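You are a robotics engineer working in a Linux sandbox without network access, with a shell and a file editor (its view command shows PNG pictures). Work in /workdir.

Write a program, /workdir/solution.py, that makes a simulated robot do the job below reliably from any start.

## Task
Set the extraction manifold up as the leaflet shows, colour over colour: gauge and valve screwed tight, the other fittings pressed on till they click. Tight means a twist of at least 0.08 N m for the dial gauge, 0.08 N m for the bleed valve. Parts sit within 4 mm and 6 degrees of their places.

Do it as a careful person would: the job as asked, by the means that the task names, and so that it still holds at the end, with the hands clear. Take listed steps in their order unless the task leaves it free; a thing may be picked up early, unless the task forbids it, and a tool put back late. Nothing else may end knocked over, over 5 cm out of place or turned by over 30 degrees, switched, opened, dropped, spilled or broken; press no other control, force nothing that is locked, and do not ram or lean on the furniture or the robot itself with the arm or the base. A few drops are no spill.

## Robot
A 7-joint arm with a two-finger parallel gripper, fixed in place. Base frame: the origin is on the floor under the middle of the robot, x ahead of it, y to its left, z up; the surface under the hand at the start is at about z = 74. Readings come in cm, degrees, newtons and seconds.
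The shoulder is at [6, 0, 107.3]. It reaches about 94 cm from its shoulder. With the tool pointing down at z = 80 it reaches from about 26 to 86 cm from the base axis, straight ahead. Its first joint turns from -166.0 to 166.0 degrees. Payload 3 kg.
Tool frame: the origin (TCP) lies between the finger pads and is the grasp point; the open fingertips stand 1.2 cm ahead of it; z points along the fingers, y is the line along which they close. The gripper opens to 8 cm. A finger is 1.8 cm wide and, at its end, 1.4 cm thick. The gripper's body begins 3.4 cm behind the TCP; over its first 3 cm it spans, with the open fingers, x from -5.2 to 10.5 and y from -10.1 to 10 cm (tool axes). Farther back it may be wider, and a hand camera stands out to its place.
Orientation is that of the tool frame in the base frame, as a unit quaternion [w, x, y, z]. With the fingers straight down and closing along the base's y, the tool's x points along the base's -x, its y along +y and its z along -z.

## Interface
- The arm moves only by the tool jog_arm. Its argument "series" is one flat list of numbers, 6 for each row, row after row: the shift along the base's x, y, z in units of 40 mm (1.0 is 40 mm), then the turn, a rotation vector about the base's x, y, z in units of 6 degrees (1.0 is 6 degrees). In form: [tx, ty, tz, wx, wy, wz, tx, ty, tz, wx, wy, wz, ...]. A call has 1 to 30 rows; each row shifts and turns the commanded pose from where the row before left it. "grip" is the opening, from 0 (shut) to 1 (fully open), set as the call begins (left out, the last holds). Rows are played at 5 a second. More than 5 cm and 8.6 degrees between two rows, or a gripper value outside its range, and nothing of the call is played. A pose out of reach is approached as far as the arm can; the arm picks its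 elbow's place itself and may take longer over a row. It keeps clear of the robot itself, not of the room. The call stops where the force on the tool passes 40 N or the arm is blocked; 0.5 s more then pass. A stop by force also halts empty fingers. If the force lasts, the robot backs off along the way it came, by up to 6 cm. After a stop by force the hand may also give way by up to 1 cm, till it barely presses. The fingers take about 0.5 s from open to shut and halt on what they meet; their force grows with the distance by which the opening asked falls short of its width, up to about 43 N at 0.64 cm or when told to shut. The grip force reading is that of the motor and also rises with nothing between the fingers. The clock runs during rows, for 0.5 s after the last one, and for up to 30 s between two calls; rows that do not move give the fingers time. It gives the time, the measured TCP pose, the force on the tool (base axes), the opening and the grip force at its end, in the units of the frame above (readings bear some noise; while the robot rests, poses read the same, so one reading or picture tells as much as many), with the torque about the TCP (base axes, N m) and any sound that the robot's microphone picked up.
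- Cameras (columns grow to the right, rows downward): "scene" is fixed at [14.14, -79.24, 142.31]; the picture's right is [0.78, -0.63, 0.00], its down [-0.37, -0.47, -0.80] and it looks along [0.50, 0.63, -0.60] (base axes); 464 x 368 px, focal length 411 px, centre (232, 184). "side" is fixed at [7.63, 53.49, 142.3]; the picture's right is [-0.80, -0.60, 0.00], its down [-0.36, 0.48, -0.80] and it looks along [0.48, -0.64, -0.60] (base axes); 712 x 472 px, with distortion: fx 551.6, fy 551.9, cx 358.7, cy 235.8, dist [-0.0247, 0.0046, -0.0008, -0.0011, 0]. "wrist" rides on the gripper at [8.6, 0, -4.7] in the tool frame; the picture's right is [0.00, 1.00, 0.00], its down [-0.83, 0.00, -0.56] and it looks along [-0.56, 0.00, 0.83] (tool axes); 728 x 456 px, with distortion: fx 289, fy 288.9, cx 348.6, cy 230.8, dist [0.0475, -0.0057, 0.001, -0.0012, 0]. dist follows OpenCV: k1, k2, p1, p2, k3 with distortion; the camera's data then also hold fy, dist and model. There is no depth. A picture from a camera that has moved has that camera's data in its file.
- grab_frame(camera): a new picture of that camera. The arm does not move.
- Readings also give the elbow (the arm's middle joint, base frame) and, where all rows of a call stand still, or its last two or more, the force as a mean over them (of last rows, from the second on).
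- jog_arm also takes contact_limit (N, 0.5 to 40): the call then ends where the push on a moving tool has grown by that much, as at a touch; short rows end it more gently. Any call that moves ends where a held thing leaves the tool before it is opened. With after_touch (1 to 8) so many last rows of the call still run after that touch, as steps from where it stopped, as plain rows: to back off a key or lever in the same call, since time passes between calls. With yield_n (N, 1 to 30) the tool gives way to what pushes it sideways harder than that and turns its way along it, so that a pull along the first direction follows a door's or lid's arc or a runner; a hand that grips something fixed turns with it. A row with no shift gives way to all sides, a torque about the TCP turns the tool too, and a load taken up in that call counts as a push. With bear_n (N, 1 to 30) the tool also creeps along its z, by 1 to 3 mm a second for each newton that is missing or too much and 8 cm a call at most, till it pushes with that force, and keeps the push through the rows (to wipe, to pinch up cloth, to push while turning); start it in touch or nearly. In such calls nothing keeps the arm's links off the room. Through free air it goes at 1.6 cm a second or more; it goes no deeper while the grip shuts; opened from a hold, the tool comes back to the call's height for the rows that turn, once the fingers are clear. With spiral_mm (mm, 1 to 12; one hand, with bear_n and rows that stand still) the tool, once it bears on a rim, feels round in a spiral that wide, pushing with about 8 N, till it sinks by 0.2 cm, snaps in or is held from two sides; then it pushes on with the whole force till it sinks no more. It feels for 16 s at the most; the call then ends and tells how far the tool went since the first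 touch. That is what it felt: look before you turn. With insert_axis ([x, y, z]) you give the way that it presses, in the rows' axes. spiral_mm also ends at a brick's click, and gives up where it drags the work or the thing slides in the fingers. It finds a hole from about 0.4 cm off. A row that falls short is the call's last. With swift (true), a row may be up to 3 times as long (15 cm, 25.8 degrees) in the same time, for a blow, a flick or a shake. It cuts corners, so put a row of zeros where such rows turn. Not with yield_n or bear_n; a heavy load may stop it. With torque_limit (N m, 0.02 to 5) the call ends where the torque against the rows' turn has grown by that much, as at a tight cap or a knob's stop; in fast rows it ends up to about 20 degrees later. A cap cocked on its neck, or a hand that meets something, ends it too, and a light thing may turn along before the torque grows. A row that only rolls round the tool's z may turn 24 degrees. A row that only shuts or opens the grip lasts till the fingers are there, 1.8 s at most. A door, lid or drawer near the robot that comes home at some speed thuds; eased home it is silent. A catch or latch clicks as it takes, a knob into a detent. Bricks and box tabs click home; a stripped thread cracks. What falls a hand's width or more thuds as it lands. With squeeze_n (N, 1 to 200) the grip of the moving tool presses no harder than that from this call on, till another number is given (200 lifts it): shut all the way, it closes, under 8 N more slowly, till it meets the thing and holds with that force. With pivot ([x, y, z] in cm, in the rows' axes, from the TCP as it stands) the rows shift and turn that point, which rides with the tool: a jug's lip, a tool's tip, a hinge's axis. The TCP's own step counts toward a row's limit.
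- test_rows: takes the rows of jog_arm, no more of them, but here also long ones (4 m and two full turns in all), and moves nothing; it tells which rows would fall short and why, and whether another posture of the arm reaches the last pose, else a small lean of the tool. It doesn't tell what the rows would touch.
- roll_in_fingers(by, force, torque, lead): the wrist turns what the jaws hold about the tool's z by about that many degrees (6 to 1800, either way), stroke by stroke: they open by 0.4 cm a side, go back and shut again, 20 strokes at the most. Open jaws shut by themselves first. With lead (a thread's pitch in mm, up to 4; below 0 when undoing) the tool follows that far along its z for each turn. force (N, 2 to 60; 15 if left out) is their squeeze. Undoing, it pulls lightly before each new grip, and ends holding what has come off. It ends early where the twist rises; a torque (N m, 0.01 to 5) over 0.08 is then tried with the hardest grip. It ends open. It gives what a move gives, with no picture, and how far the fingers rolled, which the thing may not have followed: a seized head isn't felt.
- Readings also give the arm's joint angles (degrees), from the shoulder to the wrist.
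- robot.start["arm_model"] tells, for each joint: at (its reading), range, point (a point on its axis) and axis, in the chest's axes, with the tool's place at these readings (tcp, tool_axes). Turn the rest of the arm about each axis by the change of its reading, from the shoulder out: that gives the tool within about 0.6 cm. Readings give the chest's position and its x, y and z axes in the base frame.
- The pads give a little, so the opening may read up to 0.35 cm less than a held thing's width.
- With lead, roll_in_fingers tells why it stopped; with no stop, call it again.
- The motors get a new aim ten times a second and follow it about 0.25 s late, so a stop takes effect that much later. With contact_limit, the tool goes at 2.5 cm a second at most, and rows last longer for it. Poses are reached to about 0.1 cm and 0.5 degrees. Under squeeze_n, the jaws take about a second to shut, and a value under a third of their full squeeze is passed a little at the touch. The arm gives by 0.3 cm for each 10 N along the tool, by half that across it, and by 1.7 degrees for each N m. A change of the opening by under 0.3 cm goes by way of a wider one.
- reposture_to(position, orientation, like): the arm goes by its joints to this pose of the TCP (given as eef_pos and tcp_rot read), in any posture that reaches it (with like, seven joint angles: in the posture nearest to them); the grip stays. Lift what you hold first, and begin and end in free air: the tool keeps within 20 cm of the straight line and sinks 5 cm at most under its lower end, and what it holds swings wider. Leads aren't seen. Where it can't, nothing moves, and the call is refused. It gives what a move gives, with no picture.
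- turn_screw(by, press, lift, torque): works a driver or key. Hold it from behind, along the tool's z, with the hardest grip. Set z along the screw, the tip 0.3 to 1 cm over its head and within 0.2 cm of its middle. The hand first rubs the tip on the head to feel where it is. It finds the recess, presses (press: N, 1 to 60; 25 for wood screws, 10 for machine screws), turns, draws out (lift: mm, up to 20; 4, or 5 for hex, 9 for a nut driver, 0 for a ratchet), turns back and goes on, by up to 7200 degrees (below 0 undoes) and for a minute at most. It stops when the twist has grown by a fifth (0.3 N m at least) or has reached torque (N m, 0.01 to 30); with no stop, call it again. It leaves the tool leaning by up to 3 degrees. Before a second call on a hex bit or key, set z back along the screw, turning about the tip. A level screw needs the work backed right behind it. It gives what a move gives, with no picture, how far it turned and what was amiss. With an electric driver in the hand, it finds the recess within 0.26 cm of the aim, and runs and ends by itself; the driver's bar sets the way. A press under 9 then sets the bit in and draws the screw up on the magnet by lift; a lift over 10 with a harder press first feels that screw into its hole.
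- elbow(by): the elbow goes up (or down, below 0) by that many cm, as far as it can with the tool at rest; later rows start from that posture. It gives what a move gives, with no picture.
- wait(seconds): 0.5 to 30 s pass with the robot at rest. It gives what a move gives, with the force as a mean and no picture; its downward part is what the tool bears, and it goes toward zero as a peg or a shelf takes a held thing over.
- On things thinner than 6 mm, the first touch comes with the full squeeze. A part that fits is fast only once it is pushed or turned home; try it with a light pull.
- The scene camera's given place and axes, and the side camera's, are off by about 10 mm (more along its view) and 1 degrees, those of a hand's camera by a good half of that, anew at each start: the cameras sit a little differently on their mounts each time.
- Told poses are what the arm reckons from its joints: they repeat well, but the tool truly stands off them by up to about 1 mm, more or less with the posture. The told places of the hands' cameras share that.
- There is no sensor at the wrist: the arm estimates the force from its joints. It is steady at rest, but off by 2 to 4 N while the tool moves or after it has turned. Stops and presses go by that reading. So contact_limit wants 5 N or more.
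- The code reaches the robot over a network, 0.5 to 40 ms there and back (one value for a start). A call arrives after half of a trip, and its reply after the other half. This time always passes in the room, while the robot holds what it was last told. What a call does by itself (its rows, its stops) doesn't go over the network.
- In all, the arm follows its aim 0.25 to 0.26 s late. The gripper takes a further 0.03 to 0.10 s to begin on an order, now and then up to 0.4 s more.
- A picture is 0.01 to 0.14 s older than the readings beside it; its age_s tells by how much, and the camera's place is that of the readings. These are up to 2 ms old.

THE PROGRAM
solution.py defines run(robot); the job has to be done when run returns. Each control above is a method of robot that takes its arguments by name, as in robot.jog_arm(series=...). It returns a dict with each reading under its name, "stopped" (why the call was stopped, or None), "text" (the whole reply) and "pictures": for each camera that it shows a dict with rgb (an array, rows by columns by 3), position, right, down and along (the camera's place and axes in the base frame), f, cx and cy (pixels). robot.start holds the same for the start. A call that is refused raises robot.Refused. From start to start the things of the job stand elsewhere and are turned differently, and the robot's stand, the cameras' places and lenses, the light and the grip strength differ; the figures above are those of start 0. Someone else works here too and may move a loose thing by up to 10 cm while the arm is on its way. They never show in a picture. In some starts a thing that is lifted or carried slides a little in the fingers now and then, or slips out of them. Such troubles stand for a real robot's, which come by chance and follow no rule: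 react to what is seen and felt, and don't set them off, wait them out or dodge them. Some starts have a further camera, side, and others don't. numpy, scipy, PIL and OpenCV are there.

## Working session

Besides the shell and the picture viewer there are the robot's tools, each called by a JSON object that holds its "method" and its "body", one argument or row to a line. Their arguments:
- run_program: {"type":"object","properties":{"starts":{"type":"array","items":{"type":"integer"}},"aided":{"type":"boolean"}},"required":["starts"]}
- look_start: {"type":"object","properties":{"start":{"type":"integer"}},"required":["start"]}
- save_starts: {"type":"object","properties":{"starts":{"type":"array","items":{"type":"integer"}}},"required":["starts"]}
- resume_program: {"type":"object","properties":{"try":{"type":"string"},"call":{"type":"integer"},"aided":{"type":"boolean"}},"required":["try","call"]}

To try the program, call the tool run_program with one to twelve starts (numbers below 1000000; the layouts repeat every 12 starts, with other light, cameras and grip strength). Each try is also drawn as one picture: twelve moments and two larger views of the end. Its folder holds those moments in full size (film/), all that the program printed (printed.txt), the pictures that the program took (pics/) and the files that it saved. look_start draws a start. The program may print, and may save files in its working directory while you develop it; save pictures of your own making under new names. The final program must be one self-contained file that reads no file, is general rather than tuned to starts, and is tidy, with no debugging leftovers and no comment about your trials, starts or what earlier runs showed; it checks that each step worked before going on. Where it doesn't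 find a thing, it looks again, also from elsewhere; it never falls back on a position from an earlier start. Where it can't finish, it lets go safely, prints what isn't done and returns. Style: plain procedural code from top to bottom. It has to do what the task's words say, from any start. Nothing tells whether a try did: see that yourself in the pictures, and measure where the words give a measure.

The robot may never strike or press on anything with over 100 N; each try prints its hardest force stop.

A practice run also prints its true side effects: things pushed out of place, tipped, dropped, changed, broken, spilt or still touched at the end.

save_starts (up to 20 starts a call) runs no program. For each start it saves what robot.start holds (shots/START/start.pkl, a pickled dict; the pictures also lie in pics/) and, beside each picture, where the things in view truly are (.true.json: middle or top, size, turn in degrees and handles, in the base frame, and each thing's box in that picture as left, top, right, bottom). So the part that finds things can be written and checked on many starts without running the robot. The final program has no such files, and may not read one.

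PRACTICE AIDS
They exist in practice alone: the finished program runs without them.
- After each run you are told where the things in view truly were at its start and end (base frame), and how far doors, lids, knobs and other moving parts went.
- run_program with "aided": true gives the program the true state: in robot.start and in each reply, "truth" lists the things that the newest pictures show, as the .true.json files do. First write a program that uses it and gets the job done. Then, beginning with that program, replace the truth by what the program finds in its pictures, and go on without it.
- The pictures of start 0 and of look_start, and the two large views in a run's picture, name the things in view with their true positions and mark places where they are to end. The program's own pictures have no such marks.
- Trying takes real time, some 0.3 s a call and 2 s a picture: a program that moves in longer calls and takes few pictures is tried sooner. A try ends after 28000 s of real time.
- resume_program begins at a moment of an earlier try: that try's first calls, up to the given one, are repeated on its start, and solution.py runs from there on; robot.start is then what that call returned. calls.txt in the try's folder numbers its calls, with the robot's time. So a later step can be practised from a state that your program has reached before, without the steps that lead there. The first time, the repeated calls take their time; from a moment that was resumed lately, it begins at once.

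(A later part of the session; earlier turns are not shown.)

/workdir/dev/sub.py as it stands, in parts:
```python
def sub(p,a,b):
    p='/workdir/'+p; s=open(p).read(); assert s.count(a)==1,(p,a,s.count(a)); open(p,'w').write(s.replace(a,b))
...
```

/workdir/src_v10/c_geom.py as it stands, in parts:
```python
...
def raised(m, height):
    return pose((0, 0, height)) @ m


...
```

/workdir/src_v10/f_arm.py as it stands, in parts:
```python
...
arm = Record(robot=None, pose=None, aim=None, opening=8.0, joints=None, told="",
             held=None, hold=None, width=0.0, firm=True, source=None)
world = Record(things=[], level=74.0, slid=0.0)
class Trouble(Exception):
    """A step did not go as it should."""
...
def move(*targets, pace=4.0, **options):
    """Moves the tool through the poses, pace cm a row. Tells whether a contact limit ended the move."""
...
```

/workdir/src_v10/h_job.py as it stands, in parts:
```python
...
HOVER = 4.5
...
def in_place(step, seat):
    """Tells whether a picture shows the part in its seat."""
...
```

```bash
cd /workdir && cmp solution.py dev/solution_076.py && echo same && wc -l solution.py && grep -n "def screw" -A 75 src/h_job.py
```

```text
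same
1943 solution.py
470:def screw(step, seat):
471-    feel_in(step, seat, 8, 0.0)
472-    part, arm.held = arm.held, None
473-    part.base, part.pose = step.holder, seat
474-    for _ in range(4):
475-        if "rose to the torque" not in arm.told and arm.opening > 1:
476-            note(arm.robot.roll_in_fingers(by=1800, force=15, torque=0.12, lead=1.0))
477-    arm.aim = arm.pose
478-    move(raised(arm.aim, HOVER), pace=1.5)
479-    if "rose to the torque" not in arm.told:
480-        step.stuck = in_place(step, seat)
481-        raise Trouble(f"the {part.name} does not get tight")
482-
483-
484-# ---------------------------------------------------------------- taking a part anew
485-
486-def set_in(step, seat):
487-    """Stands the part loosely in its place, from where it can be taken with a better grasp."""
488-    feel_in(step, seat, 7, -0.38 if step.lever else 0)
489-    let_go(step, None)
490-    step.part.pose, step.part.astray = raised(seat_of(step) if step.ends else seat, 0.2), True
491-
492-
493-def set_down(step, tool, base=None):
494-    travel(raised(tool, 3))
495-    move(tool, pace=0.4, contact_limit=8)
496-    let_go(step, base)
497-
498-
499-def misses_near(step, point):
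500-    return sum(np.linalg.norm(point[:2] - miss[:2, 3]) < 10 for miss in step.misses)
501-
502-
503-def free_spot(step):
504-    """The tool pose that lays a small part on the freest spot of the bench, as flat as the hand allows and with
505-    its top away from the robot."""
506-    spots = block((44, 64), (-40, 24), (world.level + 2,) * 2, 4)
507-    rooms = [min(17, gap(p[None], others(step.part))) - 4 * misses_near(step, p) for p in spots]
508-    spot = spots[np.argmax(rooms - np.hypot(spots[:, 0] - 50, spots[:, 1] + 8) / 30)]
509-    choices = []
510-    for yaw in range(0, 360, 30):
511-        for lean in range(-45, 46, 5):
512-            tool = pose(spot, turn("z", yaw) @ turn("y", -lean) @ DOWN)
513-            where = tool @ arm.hold
514-            ends = [apply(where, (x, y, z))[2] - radius * np.sin(np.radians(tilt_of(where)))
515-                    for _, x, y, z0, z1, radius, *_ in step.part.solids for z in (z0, z1)]
516-            touch = world.level - min(ends)
517-            hand = np.r_[apply(tool, HAND)[:, 2] - 0.85, apply(tool, finger_points(arm.width))[:, 2] - 0.1]
518-            lift = max(touch, world.level - hand.min())
519-            cost = abs(tilt_of(where) - 90) / 15 + lift - touch + abs(np.arctan2(where[1, 2], where[0, 2])) / 2
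520-            choices.append((cost, raised(tool, lift)))
521-    tools = (tool for _, tool in sorted(choices, key=lambda choice: choice[0]))
522-    tool = next((tool for tool in tools if room_at(tool, arm.width + step.play[1], step.part) > 0), None)
523-    if tool is None:
524-        raise Trouble(f"there is no room to lay the {step.part.name} down")
525-    return tool
526-
527-
528-def righting_spot(step):
529-    """The tool pose that sets a big part on one edge at a free spot, so nearly upright that it tips onto its feet."""
530-    grasp, (length, width) = inverse(arm.hold), step.part.solids[:, 5:7].max(0)
531-    axis = np.cross((0, 0, 1), grasp[:3, 2])
532-    tilted = step_pose(np.r_[0, 0, 0, (slant(grasp) - 47) * axis / np.linalg.norm(axis)])
533-    tilted = raised(tilted, -apply(tilted, skin_of(step.part))[:, 2].min())
534-    footprint = block((-length, length), (-width, width), (1, 1), 2)
535-
536-    def merit(place):
537-        tool = place @ tilted @ grasp
538-        if abs(tool[:2, 2] @ tool[:2, 3]) > 0.4 * np.hypot(*tool[:2, 3]):  # the wrist leans best to the side
539-            return -np.inf
540-        room = room_at(tool, arm.width + step.play[1], step.part)
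541-        awkward = abs(place[0, 3] - 56) / 20 + abs(wrap(yaw_of(place) + 120)) / 120 + 2 * misses_near(step, tool[:3, 3])
542-        return 5 * min(0.3, room) + min(5, gap(apply(place, footprint), others(step.part))) - awkward
543-
544-    spots = block((44, 72), (-40, 24), (world.level,) * 2, 4)
545-    return max((flat_pose(*spot, yaw) for spot in spots for yaw in range(0, 360, 30)), key=merit) @ tilted @ grasp
```

```bash
cd /workdir && grep -n "def feel_in" -A 50 src/h_job.py; grep -n "def sink" -A 30 src/h_job.py; grep -n "def in_place" -A 25 src/*.py; grep -n "^FAINT\|^BORNE_OUT" src/*.py
```

```text
383:def feel_in(step, seat, force, beyond):
384-    """Lowers the part into the opening. Where it meets the rim, it tries beside that point, chiefly in the
385-    direction in which a part can slide between the fingers."""
386-    axes = 0.25 * turn("z", yaw_of(seat @ inverse(arm.hold)))
387-    inside = 0.53 if step.way is screw else min(step.depth - 0.22, 0.75 + max(0, -beyond))
388-    shifts = [(0, 0), (1, 0), (-1, 0), (0, 0.8), (0, -0.8), (2, 0), (-2, 0), *np.multiply(CORNERS, (1, 0.8))]
389-    seats, heights = [pose(axes @ (x, y, 0)) @ seat for x, y in shifts], []
390-    for guess in seats:
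391-        heights.append(sink(step, guess, force, beyond))
392-        if heights[-1] < inside or "snap" in arm.told:
393-            return
394-    lowest = int(np.argmin(heights))
395-    if heights[lowest] > min(inside + 0.25, max(heights) - 0.15):
396-        raise Trouble(f"the {step.part.name} does not go into its place")
397-    sink(step, seats[lowest], force, beyond)
398-
399-
400-def let_go(step, base):
401-    part, arm.held = arm.held, None
402-    part.base = base
403-    set_fingers(arm.width + step.play[1])
404-    move(arm.aim @ pose((0, 0, -HOVER)) if sidelong(step, inverse(arm.hold)) else raised(arm.aim, HOVER), pace=1.5)
405-
406-
407-def lower(step, seat):
408-    """If an end of the rack meets the rim, the rack swivels in the fingers with little force.
409-    So a picture has to show that it is inside before it goes all the way down."""
410-    hold, height = arm.hold, sink(step, seat, 10, 0.7 - step.depth)
411-    check_hold(step, look())
412-    if height > step.depth - 0.45 or abs(difference(hold, arm.hold)[4]) > 1.8:
413-        raise Trouble("the rack has met the rim of the tank")
414-    move(raised(seat, -0.25) @ inverse(hold), pace=0.4, contact_limit=15)
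415-    if arm.held.pose[2, 3] - seat[2, 3] > 0.75:
416-        raise Trouble("the rack does not go down into the tank")
417-    let_go(step, step.holder)
418-
419-
420-def tipped(seat, corner, outward, height, tilts):
421-    """The tool pose that holds the part tipped down toward its front right corner."""
422-    tilt = pose(corner, turn("y", tilts[0]) @ turn("x", tilts[1])) @ pose(np.negative(corner))
423-    return seat @ pose((outward[0], -outward[1], height)) @ tilt @ inverse(arm.hold)
424-
425-
426-def hook_over(step, seat):
427-    """The gasket's lip has only 1 mm to spare round the tank, so it is hooked over one corner first,
428-    drawn up against the two walls there, and then laid flat."""
429-    corner = (10.6, -5.35, 0)
430-    travel(tipped(seat, corner, (0.4, 0.4), 1.2, (1.5, 3)))
431-    for outward, height, tilts in ((0.4, 0.15, (1.5, 3)), (-0.25, 0.15, (1.5, 3)), (-0.25, 0.25, (0, 0))):
432-        move(tipped(seat, corner, (outward, outward), height, tilts), pace=0.2, contact_limit=12)
433-    middle = arm.held.pose @ pose((0.12, -0.12, 0)) @ inverse(arm.hold)
374:def sink(step, seat, force, beyond):
375-    """Lowers the part toward its seat till it meets something. Returns how far above the seat it is then."""
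376-    target = seat @ inverse(arm.hold)
377-    if not close(arm.aim, raised(target, step.depth + 0.4), 0.06, 0.5):
378-        travel(raised(target, step.depth + 0.4))
379-    move(raised(target, -beyond), pace=0.4 if step.depth > 2 else 0.2, contact_limit=force)
380-    return arm.held.pose[2, 3] - seat[2, 3]
381-
382-
383-def feel_in(step, seat, force, beyond):
384-    """Lowers the part into the opening. Where it meets the rim, it tries beside that point, chiefly in the
385-    direction in which a part can slide between the fingers."""
386-    axes = 0.25 * turn("z", yaw_of(seat @ inverse(arm.hold)))
387-    inside = 0.53 if step.way is screw else min(step.depth - 0.22, 0.75 + max(0, -beyond))
388-    shifts = [(0, 0), (1, 0), (-1, 0), (0, 0.8), (0, -0.8), (2, 0), (-2, 0), *np.multiply(CORNERS, (1, 0.8))]
389-    seats, heights = [pose(axes @ (x, y, 0)) @ seat for x, y in shifts], []
390-    for guess in seats:
391-        heights.append(sink(step, guess, force, beyond))
392-        if heights[-1] < inside or "snap" in arm.told:
393-            return
394-    lowest = int(np.argmin(heights))
395-    if heights[lowest] > min(inside + 0.25, max(heights) - 0.15):
396-        raise Trouble(f"the {step.part.name} does not go into its place")
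397-    sink(step, seats[lowest], force, beyond)
398-
399-
400-def let_go(step, base):
401-    part, arm.held = arm.held, None
402-    part.base = base
403-    set_fingers(arm.width + step.play[1])
404-    move(arm.aim @ pose((0, 0, -HOVER)) if sidelong(step, inverse(arm.hold)) else raised(arm.aim, HOVER), pace=1.5)
src/h_job.py:601:def in_place(step, seat):
src/h_job.py-602-    """Tells whether a picture shows the part in its seat."""
src/h_job.py-603-    part = step.part
src/h_job.py-604-    part.pose, part.astray = seat, False
src/h_job.py-605-    from_afar = step.big or slanted(inverse(arm.hold))
src/h_job.py-606-    view = look_from(raised(seat_of(step) @ hand_pose(step.point), 10)) if from_afar else look()
src/h_job.py-607-    slack = (0.3, 0.3, 0.3, 2, 2, 2) if step.big else (0.05, 0.05, 0.4, 1, 1, 3)
src/h_job.py-608-    shown = seen(part, view, slack, BORNE_OUT if step.big else FAINT)
src/h_job.py-609-    return (shown or step.way is drop_in and colour_share(part, view, seat) > 0.6) and close(seat, part.pose, 0.45, 5)
src/h_job.py-610-
src/h_job.py-611-
src/h_job.py-612-def sight_seat(step):
src/h_job.py-613-    """Looks at a big part's seat while the hand is still empty."""
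src/h_job.py-614-    for _ in range(4):
src/h_job.py-615-        above = flat_pose(*step.holder.pose[:2, 3], world.level, yaw_of(step.holder.pose)) @ hand_pose((0, -5, 25), 90)
src/h_job.py-616-        if stays(landmark_of(step), look_down_from(above, grip=1)):
src/h_job.py-617-            return
src/h_job.py-618-    raise Trouble(f"the {step.holder.name} does not stay in one place")
src/h_job.py-619-
src/h_job.py-620-
src/h_job.py-621-def attempt(step):
src/h_job.py-622-    """Takes the part to its place, or to where it can be grasped better. Tells whether the step is done."""
src/h_job.py-623-    if arm.held is None:
src/h_job.py-624-        if step.part.near is not None:
src/h_job.py-625-            find_stray(step.part)
src/h_job.py-626-        hides_seat = step.part.astray and np.linalg.norm(step.part.pose[:2, 3] - step.holder.pose[:2, 3]) < 18
src/g_look.py:5:BORNE_OUT, FAINT = 0.45, 0.2
```

```bash
cd /workdir && ls runs | tail -16; d=$(ls -d runs/076_*8009*); echo $d; cat $d/printed.txt; grep -n "" $d/calls.txt | sed -n '215,240p' | cut -c1-260; sed -n 626,720p src/h_job.py
```

```text
073_start7011
074_start7011
075_start7011
076_start8000
076_start8001
076_start8002
076_start8003
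076_start8004
076_start8005
076_start8006
076_start8007
076_start8008
076_start8009
076_start8010
076_start8011
077_start8009
runs/076_start8009
Trouble: the fingers did not get round the green tube.
Trouble: the valve does not get tight.
Stopped: the valve could not be put in its place. Not done: valve, nipple, left stopper, right stopper, red stopcock, yellow stopcock, green stopcock, blue stopcock, red cartridge, yellow cartridge, green cartridge, blue cartridge.
215:215 438.7 s grab_frame
216:216 440.0 s jog_arm
217:217 443.5 s jog_arm
218:218 443.5 s grab_frame
219:219 447.0 s jog_arm
220:220 447.0 s grab_frame
221:221 448.4 s jog_arm
222:222 450.3 s jog_arm
223:223 451.3 s jog_arm
224:224 453.2 s jog_arm
225:225 454.2 s jog_arm
226:226 455.7 s jog_arm
227:227 456.7 s jog_arm
228:228 458.6 s jog_arm
229:229 480.6 s roll_in_fingers
230:230 482.0 s jog_arm
231:231 482.0 s grab_frame
232:232 484.2 s jog_arm
        hides_seat = step.part.astray and np.linalg.norm(step.part.pose[:2, 3] - step.holder.pose[:2, 3]) < 18
        if step.big and not hides_seat:
            sight_seat(step)
        if step.part.astray and step.holder.name == "lid":
            make_room(step)
        grasp, seat, where = hover_over(step), seat_of(step), step.part.pose
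        if step.big and close(seat, where, 0.25, 1.2):
            return True
        if step.way is drop_in and close(spun(seat, yaw_of(inverse(seat) @ where)), where, 0.4, 5):
            return True
        pick(step, grasp)
    grasp = inverse(arm.hold)
    if not arm.firm or slant(grasp) > 78 or slant(grasp) > 60 and best_spin(step, grasp, arm.width)[1] < 0:
        lay_down(step)
        return False
    seat = bring(step)
    if step.lever:  # it cannot be turned any more once it has clicked
        check_hold(step, look_from(raised(seat, step.depth + 0.4) @ inverse(arm.hold)))
    if askew(step, inverse(arm.hold)):
        set_in(step, seat)
        return False
    step.way(step, seat)
    if not in_place(step, seat):
        raise Trouble(f"the {step.part.name} is not seen in its place")
    return True


def mount(step):
    part, failures, step.home = step.part, 0, step.part.pose
    for _ in range(12):
        arm.told, done = "", False
        try:
            done = attempt(step)
        except Trouble as trouble:
            print(f"Trouble: {trouble}.")
            failures = failures + 1 if arm.held else 0
            if failures >= (2 if step.big else 3):  # it may not sit in the fingers as it seems to
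                failures, arm.firm = 0, False
        if not done and ("snap" in arm.told or "rose to the torque" in arm.told):  # pulling would lift the lid
            if arm.held:
                let_go(step, step.holder)
            part.pose, done = seat_of(step), True
        if done:
            part.base, part.astray = step.holder, False
            return
        if step.stuck:
            break
        if part.base is step.holder:
            part.base, part.astray = None, True
    raise Trouble(f"the {part.name} could not be put in its place")


def withdraw(step, rest):
    """Puts back what the hand still holds, and takes the hand clear of everything."""
    try:
        if arm.held:
            set_down(step, arm.source[1] @ inverse(arm.hold), arm.source[0])
        travel(above_all(rest))
    except (Trouble, arm.robot.Refused) as trouble:
        print(f"The hand may not be clear: {trouble}.")


def run(robot):
    arm.robot = robot
    note(robot.start)
    rest = arm.aim = arm.pose
    steps, done = leaflet_steps(), 0
    try:
        survey(world.things[0])
        for step in steps:
            mount(step)
            done += 1
            if abs(world.slid) > 2:
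                slide_back(step.holder)
    except (Trouble, robot.Refused) as trouble:
        print(f"Stopped: {trouble}. Not done: {', '.join(step.part.name for step in steps[done:])}.")
    withdraw(steps[min(done, len(steps) - 1)], rest)
```

```bash
cd /workdir && ls -t dev | head -12; cat dev/mk.sh; f=$(ls -t dev/*.py | grep -v solution | head -1); echo $f; cat $f | head -80; grep -n "def hover_over" -A 45 src/h_job.py; grep -n "^def seen" -A 22 src/g_look.py
```

```text
solution_076.py
t81.py
state.py
mode.py
t80.py
stop_after_lid.py
arr3.py
arr2.py
arr.py
endw.py
solution_068.py
x.py
#!/bin/bash
cd /workdir; cat src/*.py "$@" > solution.py
dev/t81.py


def run(robot):
    S,T=resume_state(robot); rest=pose((41,0,106),DOWN); arm.source=(None,flat_pose(43.1,10.3,world.level,-94))
    try:
        for name in ('gasket','lid'): mount(S[name])
    except Trouble as e: print('STOP',e)
    withdraw(S['lid'],rest)
264:def hover_over(step):
265-    """Brings the open fingers just above the part, and returns the grasp to take it with."""
266-    part = step.part
267-    for _ in range(5):
268-        grasp = best_grasp(step)
269-        if len(step.misses) > 1 and hand_room(step, grasp) < -0.2:
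270-            step.stuck = True
271-            raise Trouble(f"there is no room for the hand at the {part.name}")
272-        target, grip = rest_of(step) @ grasp.pose, (grasp.width + step.play[0]) / 8
273-        step.misses.append(target)
274-        there = ((part.astray or still_there(step, look_down_from(target, grip=grip), False))
275-                 and still_there(step, look_from(short_of(step, grasp, HOVER), grip=grip), True))
276-        step.misses.pop()
277-        if there:
278-            return grasp if stands(step) else best_grasp(step)
279-    raise Trouble(f"the {part.name} does not stay in one place")
280-
281-
282-def close_on(step, grasp):
283-    """Shuts the fingers on the part, and returns the grasp as it has come out."""
284-    part, target = step.part, rest_of(step) @ grasp.pose
285-    step.misses.append(target)
286-    travel(short_of(step, grasp, HOVER - 1))
287-    touched = move(target, pace=0.35, contact_limit=10)
288-    if touched and arm.pose[2, 3] > target[2, 3] + 0.2 or not close(arm.pose, target, 0.35, 2):
289-        raise Trouble(f"the fingers did not get round the {part.name}")
290-    if arm.pose[2, 3] > target[2, 3] + 0.12:  # a finger rests on something, and would drop as it shuts
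291-        move(raised(arm.pose, 0.03))
292-    lag = step_pose(difference(target, arm.pose) * (1, 0, 1, 0, 1, 0))
293-    set_fingers(0, step.squeeze if grasp.firm or step.big else 10)
294-    width = arm.opening
295-    if step.lever and grasp.firm and not stands(step) and abs(width - 1.1) < 0.15:  # it lies with its lever up
296-        middle = part.pose @ pose((*step.point[:2], 0))
297-        part.pose = min(spun(middle, 90), spun(middle, -90), key=lambda m: m[2, 1])
298-        grasp = Record(pose=inverse(part.pose) @ target, width=width, firm=True)
299-    if not (grasp.width - 0.25 if grasp.firm else 0.5) < width < grasp.width + 0.25:
300-        set_fingers(grasp.width + step.play[0])
301-        if not step.big and width < 0.5:
302-            find_stray(part)
303-        raise Trouble(f"the fingers closed to {width} cm, which is not the {part.name}")
304-    step.misses.pop()
305-    return Record(pose=grasp.pose @ lag, width=width, firm=grasp.firm)
306-
307-
308-def pick(step, grasp):
309-    part, clear = step.part, short_of(step, grasp, 3)
90:def seen(thing, view, slack=None, least=BORNE_OUT):
91-    """Tells whether the picture shows the thing about where it is expected, and refines its pose."""
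92-    where, support = fitted(thing, view, thing.pose, slack)
93-    if support > BORNE_OUT:
94-        put(thing, where)
95-    return support > least
96-
97-
98-def area_in(view):
99-    """Two corners of the part of the bench that the picture shows."""
100-    camera = camera_of(view)
101-    ahead = camera[:2, 3] + 22 * camera[:2, 2] / max(np.linalg.norm(camera[:2, 2]), 0.3)
102-    return np.maximum(ahead - 36, (24, -60)), np.minimum(ahead + 36, (100, 45))
103-
104-
105-def candidates(thing, view):
106-    """The places in the picture where the thing may stand, facing the robot more or less, the likeliest first."""
107-    level = world.level if thing.base is None else thing.pose[2, 3]
108-    mask = uncovered(view, [fingers_in(view)] + others(base_of(thing), *riders(base_of(thing))))
109-    solids = solids_of(thing).copy()
110-    if contents(thing):
111-        solids[np.isin(solids[:, 7], [PAINTS.index(c) for c in COLOURS]), 7] = PAINTS.index("colour")
112-    marks = marks_of([make_thing(thing.name, solids, thing.lean)])
```

```bash
cd /workdir && cat dev/state.py | head -60; grep -n "def still_there" -A 32 src/*.py; grep -n "def find_stray" -A 45 src/*.py
```

```text
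import base64,zlib
_N=137
_STATE=_pk.loads(zlib.decompress(base64.b64decode(b'eJzd2n08VOkeAHCD8RJFkmQrciXavFW6ifWMjGi8VCK9a4ZjZjJmZudFl3V3JS+ZRls5KVsqdIteCKsQzuTGlqXaSqmhNyk0GoVyq82eMfrs5/rsGW6aup+eP3zOOL95zjPfz+8853l+M7Hqe86Yqwy0f8JWQg0ejc6kcmHZsRqDHgoLjZj8CHaUbXAIiwPZRvAZPDqZwyFHwULdYA4UwmJyeRx+CA9OhYX4gUhYqMkMlYekwt4qCbA7jgInwf6wlTfOW91bPRGmaQrxobwoNiR7k2rYAjh5m/y8mhDnAvv5+ZH60Tbwx1uFB1OS3WO1H3WnTXS6g7CCWbhi+07APmn9uKuZDRxMTRD/nmWEhIh9nTX2ncj+OdUSEzQu00dPMyZzEVLWdvjcIaq76GWx+ZbYGStAlsp8C9MgNnI50/tBZ78UBMU7RFRv8SeoKGxdAEaHQdOgacs+D03nvz/NBHR87+MU9/Nnfx87TjY+vyRYqM4hh4TDikaa/OO91qC8QqQuq++H3nYpsCM9z/U+HIPMy5j8KrPVl6Dhx1e16pAipZGry6+cKkROlZIOhRkHgah8gwmmqyxElaIN2wPX+oKsmy75GX0xoNzErKgWlRT7x1Bca74MSaE6j8wMR5NWqEElc8MhnkLRjcUlILm2ACFNtqwyk0hB5qxTdkkBbJD6iAK1J3gQqAE4YxuJFJmts2iPxq8FyHp6U+HEF+tAziUh1+ChBcHrtXOzbfFGEGyzEAlMZSHTbVfoSVDR7FtbD7YRVhBGMuL/d1E0N2mzFQ3yXlX08ZSmAiTahbNAG0Uktbq1SLOfVDad3vlz8Q1fwgW1/qtaKGLPDYq/LK49hXOZChHBeC8Nk6tJFiI92gHSRH8imCS45uBwXBfofP1qbz+KGPu6ozcn/stIy4EbnCebWBWNNE/ws6G9tBYJxXf8DntJwf2r25tutFghuctbT5sZexEu253dleolRb4z1GmcjcY98F1K93IOAN3665yoJ9xE+24a7SwxXQE8eo9f7nP4BhTcU1n/DpUM3ilIC0z4ciTxXPQmD1VIGZjof+MWpwH0uGdec7V8BlT8Tq7zmrkejH/iejNKFEA4s27vDy6Wz5DI80dbKtC4Q/l61aKpdGAT2KSVhp9DKCmf5hb4CwU4OuWKci3DkAjmhWsvUMpvIx9vnSb4cig1GRA5jDHMNKlrdmmP36YCYCXpTQ9YLgHh1GNxR2KagTgp9WFLcgAhrnvNVnynFNGMzf63oDYPNPz0juTndRiA57o3fPELRZv9Lb30eS7guW1TevqOZoT41u4/uhQJeNnAZ+vDXw6mFgcKNePxKZBCzdpl9kCMPsbv1vTOn9khBZITW1cVmHuAyiczxyye4EsQHRVlzEAf43nzTbva0Lgc3ZRcG6OVoCy74qvFPYaipb+ZmwrqVgLxgeldr+64IV8VxOb8jqZmn8Smzfmu8jR/Spc1HGFof++P5g40NYzrdwH5+ZZhVAfHZ4pyjqFyIIg5PGiP46z2OHS9k10dUGSIguYZ1fMFv3CAFMc0dm70IewWNyyajII+LXu0+xgKeqVIdaFDPRM8nCY2y3GZKYp9cLugpYwNVM4yrLX3f4tonSCZi1HQb9jwGsP7ygMNG2gmnw5Um8LgQ8N7nrR+5uh5ohB5827KedQNtJCehvve4YDyQK5aVakPYTwUsK+9TYq8vkMyvZ5fiCxfOAnXX7kLZHS7LCjfbSM69L2HVueY3WBqMGH8G9dwxBR60JD3TgpCy9zZPyo/QUWfzFMnCmIwWJuHF7UhCnDL0MzLnmuQhK7QwYtz4uRN1kTELL9WrafHh3CKktkhW7kfufi6zg+N22Gn10mbYQ4cN1lb/63JTCQ2OpDeyTAGnk9yXoaxiUBHy3mPbIkUGEam/Eus9Az9dKJ4KplPVWyJtUhandUSrOtCwlwk7e2qm3LR0wVzkXQ/saT98G/Ks5RbmGJayrMXP4xl98gsl8gsI8mMyA+zLD0nbuulL8G0LP3V6oi0G3vB2Td1leH8a5/vwf7RLTWYdDab8WGYFkzfidxu7NX7lRCbtEQTIibmTod4J4ESMeVY4wlD+1Mapi4DCuOZcXksNhvifBBp2qII9/m3PTBJ6zfbCo7le2CSBtg+XjP1trJJpw9HKsK6bn2drPWMnHQsh06ljc60kcrNksZgp2lW0cqYyW6LMU2f3a26QPz8phjX/wBTXdlqXiYawhqmMIdFGvS1cWWliycm6cRgN1r1ZldM0pRu8lOzRqXf+aJhSIecHwWp3uCCaVSqs3e+MSpduhhT9ew96336ye6YquUmZY6XlK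9KGNqf0lTHyfdJo0KV/OPoLrci7FRts10Qv3fWQkzU3nuONXW3lH73i4b2pzTUsQN7pVGZnm9O7nCuwU7UTM8ZR6Mo2KsoC80d+nwlJipWf8ozlc2oIWQOj0MPHWaVHz1Yv8MR5fW7Vl95/Y7PqFgWUhFAeDtYvxMM1u+SBut34jgd+2QVS0LrYP0ODNbvSIP1uzMpm8c9Kfjse3pM0/9pxxSEmuoPTqmjY816y27NVsFmDSMvZV4kzcVkDbtPTTlw+rNv7T8eq558Th2dasmFWjti1gpM1Y0OvNVj2H/HVK3Uvu/zKv+zb+8/nuq4gUl1dKjCeZP2qwVjp+oV80CNsd62mKhjz0rr3ZQ4A4ywTPrRUPlCDTJ34Kul9bBQnQYxQmGaLXrAYij+hqQYdwGRlY1v7yH2WhzNLJe0JMYB3Cpgo+r6/PElNZHWOsO5luj/cfLrIe+vLH9tKHofX9o6pyI9ekz5YH/I7SUVCcm8tyMav1A9hMVRvF2ZsT0jzg0dZlFfrl+DxTawsXqCgW5VNFia0Ogfr5eOHJtUC1lO3obkfD+JTkHj+oO/K6HOZiAbDOKjE3iJoGpJV5WOJBpBpq2N2S4IB041rxtr0LgraYea6zsfISMaJj6CxWcq/o5kZWP7mS1JFuCl963ecm4Hghxs0NBWfYiUTNvwYq3jdMKywkhEVrIzOrX8+ouDTsBoyrNqPDQXgfNmXudn7ACPOkjqRK4rYCOZl7TQ9xW8W/8A7QfYez6F0s4aYKTLUE4qmc78i2GqoS/0haph8/78vQbN8K9+raH78Jw3SK8iAgnZR96lJosNMelMKuwJuhOmlSx/miDEM6BIiAHT1IUa3BAyg8yBU+XdL1DcvbvW+99swIloFN/2D7CCxNE=')))
src/h_job.py:232:def still_there(step, view, close_up):
src/h_job.py-233-    """Finds the part anew. Tells whether it is still where it was. Only a close picture shows that a part is
src/h_job.py-234-    missing from its slot: from afar, steel is faint against the tray."""
src/h_job.py-235-    part, before = step.part, step.part.pose
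src/h_job.py-236-    if step.big and not part.astray:
src/h_job.py-237-        return stays(part, view)
src/h_job.py-238-    if part.base:
src/h_job.py-239-        sort_by_colour(part.base, view, part.base.pose)
src/h_job.py-240-        if not seen(part.base, view):
src/h_job.py-241-            spotted(part.base, view)
src/h_job.py-242-    if (seen(part, view, None if part.base else ASTRAY, FAINT if part.base else 0.3)
src/h_job.py-243-            or part.astray and fills_outline(part, view, part.pose)):
src/h_job.py-244-        if step.lever and stands(step):
src/h_job.py-245-            twist = difference(part.pose, lever_pose(part, view, ALL_ROUND))[5]
src/h_job.py-246-            part.pose = spun(part.pose, twist * (abs(twist) > 8))
src/h_job.py-247-    elif part.base and not stays(part.base, view):
src/h_job.py-248-        return False
src/h_job.py-249-    elif close_up:
src/h_job.py-250-        find_stray(part)
src/h_job.py-251-        return False
src/h_job.py-252-    return close(before, part.pose, 0.8, 8)
src/h_job.py-253-
src/h_job.py-254-
src/h_job.py-255-def short_of(step, grasp, distance):
src/h_job.py-256-    """The tool pose so far short of the grasp: along the part's axis, or above a small part that lies,
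src/h_job.py-257-    or along the fingers for a big one."""
src/h_job.py-258-    rest = rest_of(step)
src/h_job.py-259-    if sidelong(step, grasp.pose):
src/h_job.py-260-        return rest @ grasp.pose @ pose((0, 0, -distance))
src/h_job.py-261-    return pose(distance * rest[:3, 2] if stands(step) else (0, 0, distance)) @ rest @ grasp.pose
src/h_job.py-262-
src/h_job.py-263-
src/h_job.py-264-def hover_over(step):
src/g_stray.py:294:def find_stray(part):
src/g_stray.py-295-    base, last, astray, tried, views = part.base, part.pose, part.astray, [], []
src/g_stray.py-296-    near = np.r_[last[:2, 3], world.level] if part.near is None else part.near
src/g_stray.py-297-    part.base, part.pose, part.astray, part.near = None, None, True, None
src/g_stray.py-298-    try:
src/g_stray.py-299-        for point in leads(part, last, near, views):
src/g_stray.py-300-            if sum(np.linalg.norm(point - other) < 2.5 for other in tried) < 2:
src/g_stray.py-301-                tried.append(point)
src/g_stray.py-302-                if inspected(part, point, last):
src/g_stray.py-303-                    return
src/g_stray.py-304-        if part.name in ON_ITS_SIDE and found_lying(part, views):
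src/g_stray.py-305-            return
src/g_stray.py-306-    finally:
src/g_stray.py-307-        if part.pose is None:
src/g_stray.py-308-            part.base, part.pose, part.astray = base, last, astray or part.big
src/g_stray.py-309-    raise Trouble(f"the {part.name} is nowhere to be seen")
src/g_stray.py-310-
src/g_stray.py-311-
```

```bash
cd /workdir && grep -n "\.near" src/*.py; grep -n "def leads" -A 32 src/g_stray.py; grep -n "def lost\|def drop\|def slipped" -A 14 src/*.py | head -70; grep -n "^def move" -A 42 src/*.py
```

```text
src/f_arm.py:46:        part.near, (part.base, part.pose) = np.r_[part.pose[:2, 3], world.level], arm.source
src/g_stray.py:296:    near = np.r_[last[:2, 3], world.level] if part.near is None else part.near
src/g_stray.py:297:    part.base, part.pose, part.astray, part.near = None, None, True, None
src/h_job.py:624:        if step.part.near is not None:
280:def leads(part, last, near, views):
281-    """Marks that may be the part: round the place where it was last, then all over the work area, and only then
282-    at the ends of the bench, where things stand that are no part of the job. The pictures are added to views."""
283-    def nearest_first(view):
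284-        views.append(view)
285-        return sorted(stray_marks(part, view, last), key=lambda mark: np.linalg.norm(mark - near))
286-
287-    aims = (flat_pose(*near) @ aimed_at((0, 0, 0), yaw, -20, 34) for yaw in (-90, 0, -180))
288-    for view in chain((look_down_from(tool, grip=1) for tool in aims), views_round(near)):
289-        yield from [mark for mark in nearest_first(view) if -60 < mark[1] < 45 or np.linalg.norm(mark - near) < 5][:3]
290-    for outlook in sorted(OUTSKIRTS, key=lambda m: abs(m[1, 3] - near[1])):
291-        yield from nearest_first(look_down_from(outlook))[:4]
292-
293-
294-def find_stray(part):
295-    base, last, astray, tried, views = part.base, part.pose, part.astray, [], []
296-    near = np.r_[last[:2, 3], world.level] if part.near is None else part.near
297-    part.base, part.pose, part.astray, part.near = None, None, True, None
298-    try:
299-        for point in leads(part, last, near, views):
300-            if sum(np.linalg.norm(point - other) < 2.5 for other in tried) < 2:
301-                tried.append(point)
302-                if inspected(part, point, last):
303-                    return
304-        if part.name in ON_ITS_SIDE and found_lying(part, views):
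305-            return
306-    finally:
307-        if part.pose is None:
308-            part.base, part.pose, part.astray = base, last, astray or part.big
309-    raise Trouble(f"the {part.name} is nowhere to be seen")
310-
311-
src/h_job.py:455:def drop_in(step, seat):
src/h_job.py-456-    feel_in(step, seat, 13, -shortfall(step, inverse(arm.hold)))
src/h_job.py-457-    let_go(step, step.holder)
src/h_job.py-458-
src/h_job.py-459-
src/h_job.py-460-def press(step, seat):
src/h_job.py-461-    feel_in(step, seat, 14, 0.5)
src/h_job.py-462-    if "snap" not in arm.told:
src/h_job.py-463-        move(raised(arm.pose, -1.0), pace=0.15, contact_limit=25)
src/h_job.py-464-    if "snap" not in arm.told:
src/h_job.py-465-        raise Trouble(f"the {step.part.name} did not click")
src/h_job.py-466-    move(raised(arm.pose, 0.03))
src/h_job.py-467-    let_go(step, step.holder)
src/h_job.py-468-
src/h_job.py-469-
src/f_arm.py:32:def move(*targets, pace=4.0, **options):
src/f_arm.py-33-    """Moves the tool through the poses, pace cm a row. Tells whether a contact limit ended the move."""
src/f_arm.py-34-    rows = sum((rows_between(a, b, pace) + REST for a, b in zip((arm.aim,) + targets, targets)), [])
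src/f_arm.py-35-    stopped = None
src/f_arm.py-36-    while rows and not stopped:
src/f_arm.py-37-        stopped = note(arm.robot.jog_arm(series=np.ravel(rows[:30]).tolist(), **options))["stopped"]
src/f_arm.py-38-        rows = rows[30:]
src/f_arm.py-39-    lag = difference(targets[-1], arm.pose)
src/f_arm.py-40-    if stopped or np.linalg.norm(lag[:3]) > 1:
src/f_arm.py-41-        arm.aim = arm.pose
src/f_arm.py-42-    else:
src/f_arm.py-43-        arm.aim = targets[-1] @ step_pose(lag * (0 if "contact_limit" in options else 0.3))
src/f_arm.py-44-    if arm.held and arm.opening < 0.5:  # the search for it begins below the hand and where it came from
src/f_arm.py-45-        part, arm.held = arm.held, None
src/f_arm.py-46-        part.near, (part.base, part.pose) = np.r_[part.pose[:2, 3], world.level], arm.source
src/f_arm.py-47-        raise Trouble(f"the {part.name} slipped out of the fingers")
src/f_arm.py-48-    if stopped and "contact_limit" not in options:
src/f_arm.py-49-        raise Trouble(f"the arm was {stopped}")
src/f_arm.py-50-    return bool(stopped)
src/f_arm.py-51-
src/f_arm.py-52-
src/f_arm.py-53-def set_fingers(opening, squeeze=200):
src/f_arm.py-54-    note(arm.robot.jog_arm(series=REST[0] * 2, grip=opening / 8, squeeze_n=squeeze))
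src/f_arm.py-55-
src/f_arm.py-56-
src/f_arm.py-57-def hand_pose(point, yaw=0, lean=0):
src/f_arm.py-58-    """A tool pose in a thing's frame. At yaw 0 the camera is at the thing's front and the fingers close
src/f_arm.py-59-    along its length; lean lowers the camera's side."""
src/f_arm.py-60-    return pose(point, turn("z", 90 + yaw) @ turn("y", -lean) @ DOWN)
src/f_arm.py-61-
src/f_arm.py-62-
src/f_arm.py-63-def heading(tool):
src/f_arm.py-64-    """The hand's turn about the vertical; 0 with its camera toward the robot."""
src/f_arm.py-65-    turned = np.arctan2(-tool[0, 1], tool[1, 1]) - np.arctan2(tool[1, 3], tool[0, 3])
src/f_arm.py-66-    return wrap(np.degrees(turned) - 45) + 45
src/f_arm.py-67-
src/f_arm.py-68-
src/f_arm.py-69-def wrist_of(tool):
src/f_arm.py-70-    """The point where the axes of the wrist meet."""
src/f_arm.py-71-    inward = np.cross((-tool[1, 3], tool[0, 3], 0), tool[:3, 2])
src/f_arm.py-72-    return tool[:3, 3] - 20.7 * tool[:3, 2] + 8.8 * inward / np.linalg.norm(inward)
src/f_arm.py-73-
src/f_arm.py-74-
```

```bash
cd /workdir && python3 - <<'E'
import sys; sys.path.insert(0,'dev')
from sub import sub
sub('src/h_job.py','''    arm.aim = arm.pose
    move(raised(arm.aim, HOVER), pace=1.5)
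    if "rose to the torque" not in arm.told:
        step.stuck = in_place(step, seat)
        raise Trouble(f"the {part.name} does not get tight")
''','''    arm.aim, met_nothing = arm.pose, arm.opening <= 1
    move(raised(arm.aim, HOVER), pace=1.5)
    if "rose to the torque" in arm.told:
        return
    if met_nothing:
        part.near, (part.base, part.pose) = np.r_[seat[:2, 3], world.level], arm.source
        raise Trouble(f"the {part.name} has fallen out of its port")
    step.stuck = in_place(step, seat)
    raise Trouble(f"the {part.name} does not get tight")
''')
E
dev/mk.sh; python3 dev/names.py; grep -n "screw" src/*.py | head -20
```

```text
unused globals []
src/h_job.py:61:    steps.append(make_step(gauge, screw, lid, (-7.2, 2.8, 3.8), 0.8, holds_at((0, 0, 3.1), 4.05, any_way, (0,)),
src/h_job.py:64:    steps.append(make_step(valve, screw, lid, (3.4, 2.8, 3.8), 0.8, holds_at((0, 0, 3.5), 2.31, any_way, (0,)),
src/h_job.py:126:    """Tells whether the part must be taken anew before it is made fast: a screw is turned about the fingers'
src/h_job.py:130:    return step.way is screw and slant(grasp) > 3
src/h_job.py:387:    inside = 0.53 if step.way is screw else min(step.depth - 0.22, 0.75 + max(0, -beyond))
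src/h_job.py:470:def screw(step, seat):
```

{"method": "run_program", "body": {
  "starts": [8009]
}}

```text
start 8009: the program ran to its end; ended at 903 s after 463 calls; force stops 0; side effects: none; picture: runs/078_start8009/film.png
truly, at the start (base frame, cm): manifold tank middle [58.2, -11.5, 79.7], turned -109.0 degrees; collection rack middle [69.1, 16.1, 78.9], turned -100.0 degrees; tank gasket middle [44.4, 15.9, 74.5], turned -84.0 degrees; manifold lid middle [71.4, -38.6, 77.0], turned -92.0 degrees; red banded tube middle [86.0, 13.3, 78.9], turned -77.0 degrees; yellow banded tube middle [84.0, 21.9, 78.9], turned -77.0 degrees; green banded tube middle [87.0, 9.0, 78.9], turned -77.0 degrees; blue banded tube middle [85.0, 17.6, 78.9], turned -77.0 degrees; dial gauge middle [58.3, -31.2, 77.1], turned -111.0 degrees; bleed valve middle [55.5, -38.5, 76.9], turned -111.0 degrees; hose nipple middle [53.9, -42.6, 77.4], turned -111.0 degrees; port stopper middle [47.3, -44.7, 76.5], turned -111.0 degrees; port stopper middle [52.3, -46.7, 76.5], turned -111.0 degrees; red stopcock middle [51.7, -32.2, 77.2], turned -111.0 degrees; yellow stopcock middle [48.5, -40.4, 77.2], turned -111.0 degrees; green stopcock middle [53.3, -28.2, 77.2], turned -111.0 degrees
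truly, at the end (base frame, cm): manifold tank middle [58.2, -11.5, 79.7], turned -109.0 degrees; collection rack middle [58.3, -11.4, 79.9], turned -109.0 degrees; tank gasket middle [58.2, -11.4, 85.3], turned -109.0 degrees; manifold lid middle [58.2, -11.5, 86.3], turned -109.0 degrees; red banded tube middle [58.0, -6.3, 79.7], turned -109.0 degrees; yellow banded tube middle [57.0, -9.1, 79.7], turned -109.0 degrees; green banded tube middle [56.0, -12.2, 79.7], turned -109.0 degrees; blue banded tube middle [54.9, -15.2, 79.7], turned -109.0 degrees; dial gauge middle [63.2, -5.6, 89.0], turned 169.0 degrees; bleed valve middle [59.8, -15.6, 88.8], turned -103.0 degrees; hose nipple middle [58.2, -20.4, 89.3], turned -109.0 degrees; port stopper middle [59.0, -3.3, 88.4], turned 161.0 degrees; port stopper middle [53.7, -18.4, 88.4], turned -109.0 degrees; red stopcock middle [57.5, -6.2, 89.1], turned -109.0 degrees; yellow stopcock middle [56.5, -9.2, 89.1], turned -109.0 degrees; green stopcock middle [55.4, -12.2, 89.1], turned -109.0 degrees
Trouble: the fingers did not get round the green tube.
```

```bash
cd /workdir && cp solution.py dev/solution_079.py
```

```text
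(no output)
```

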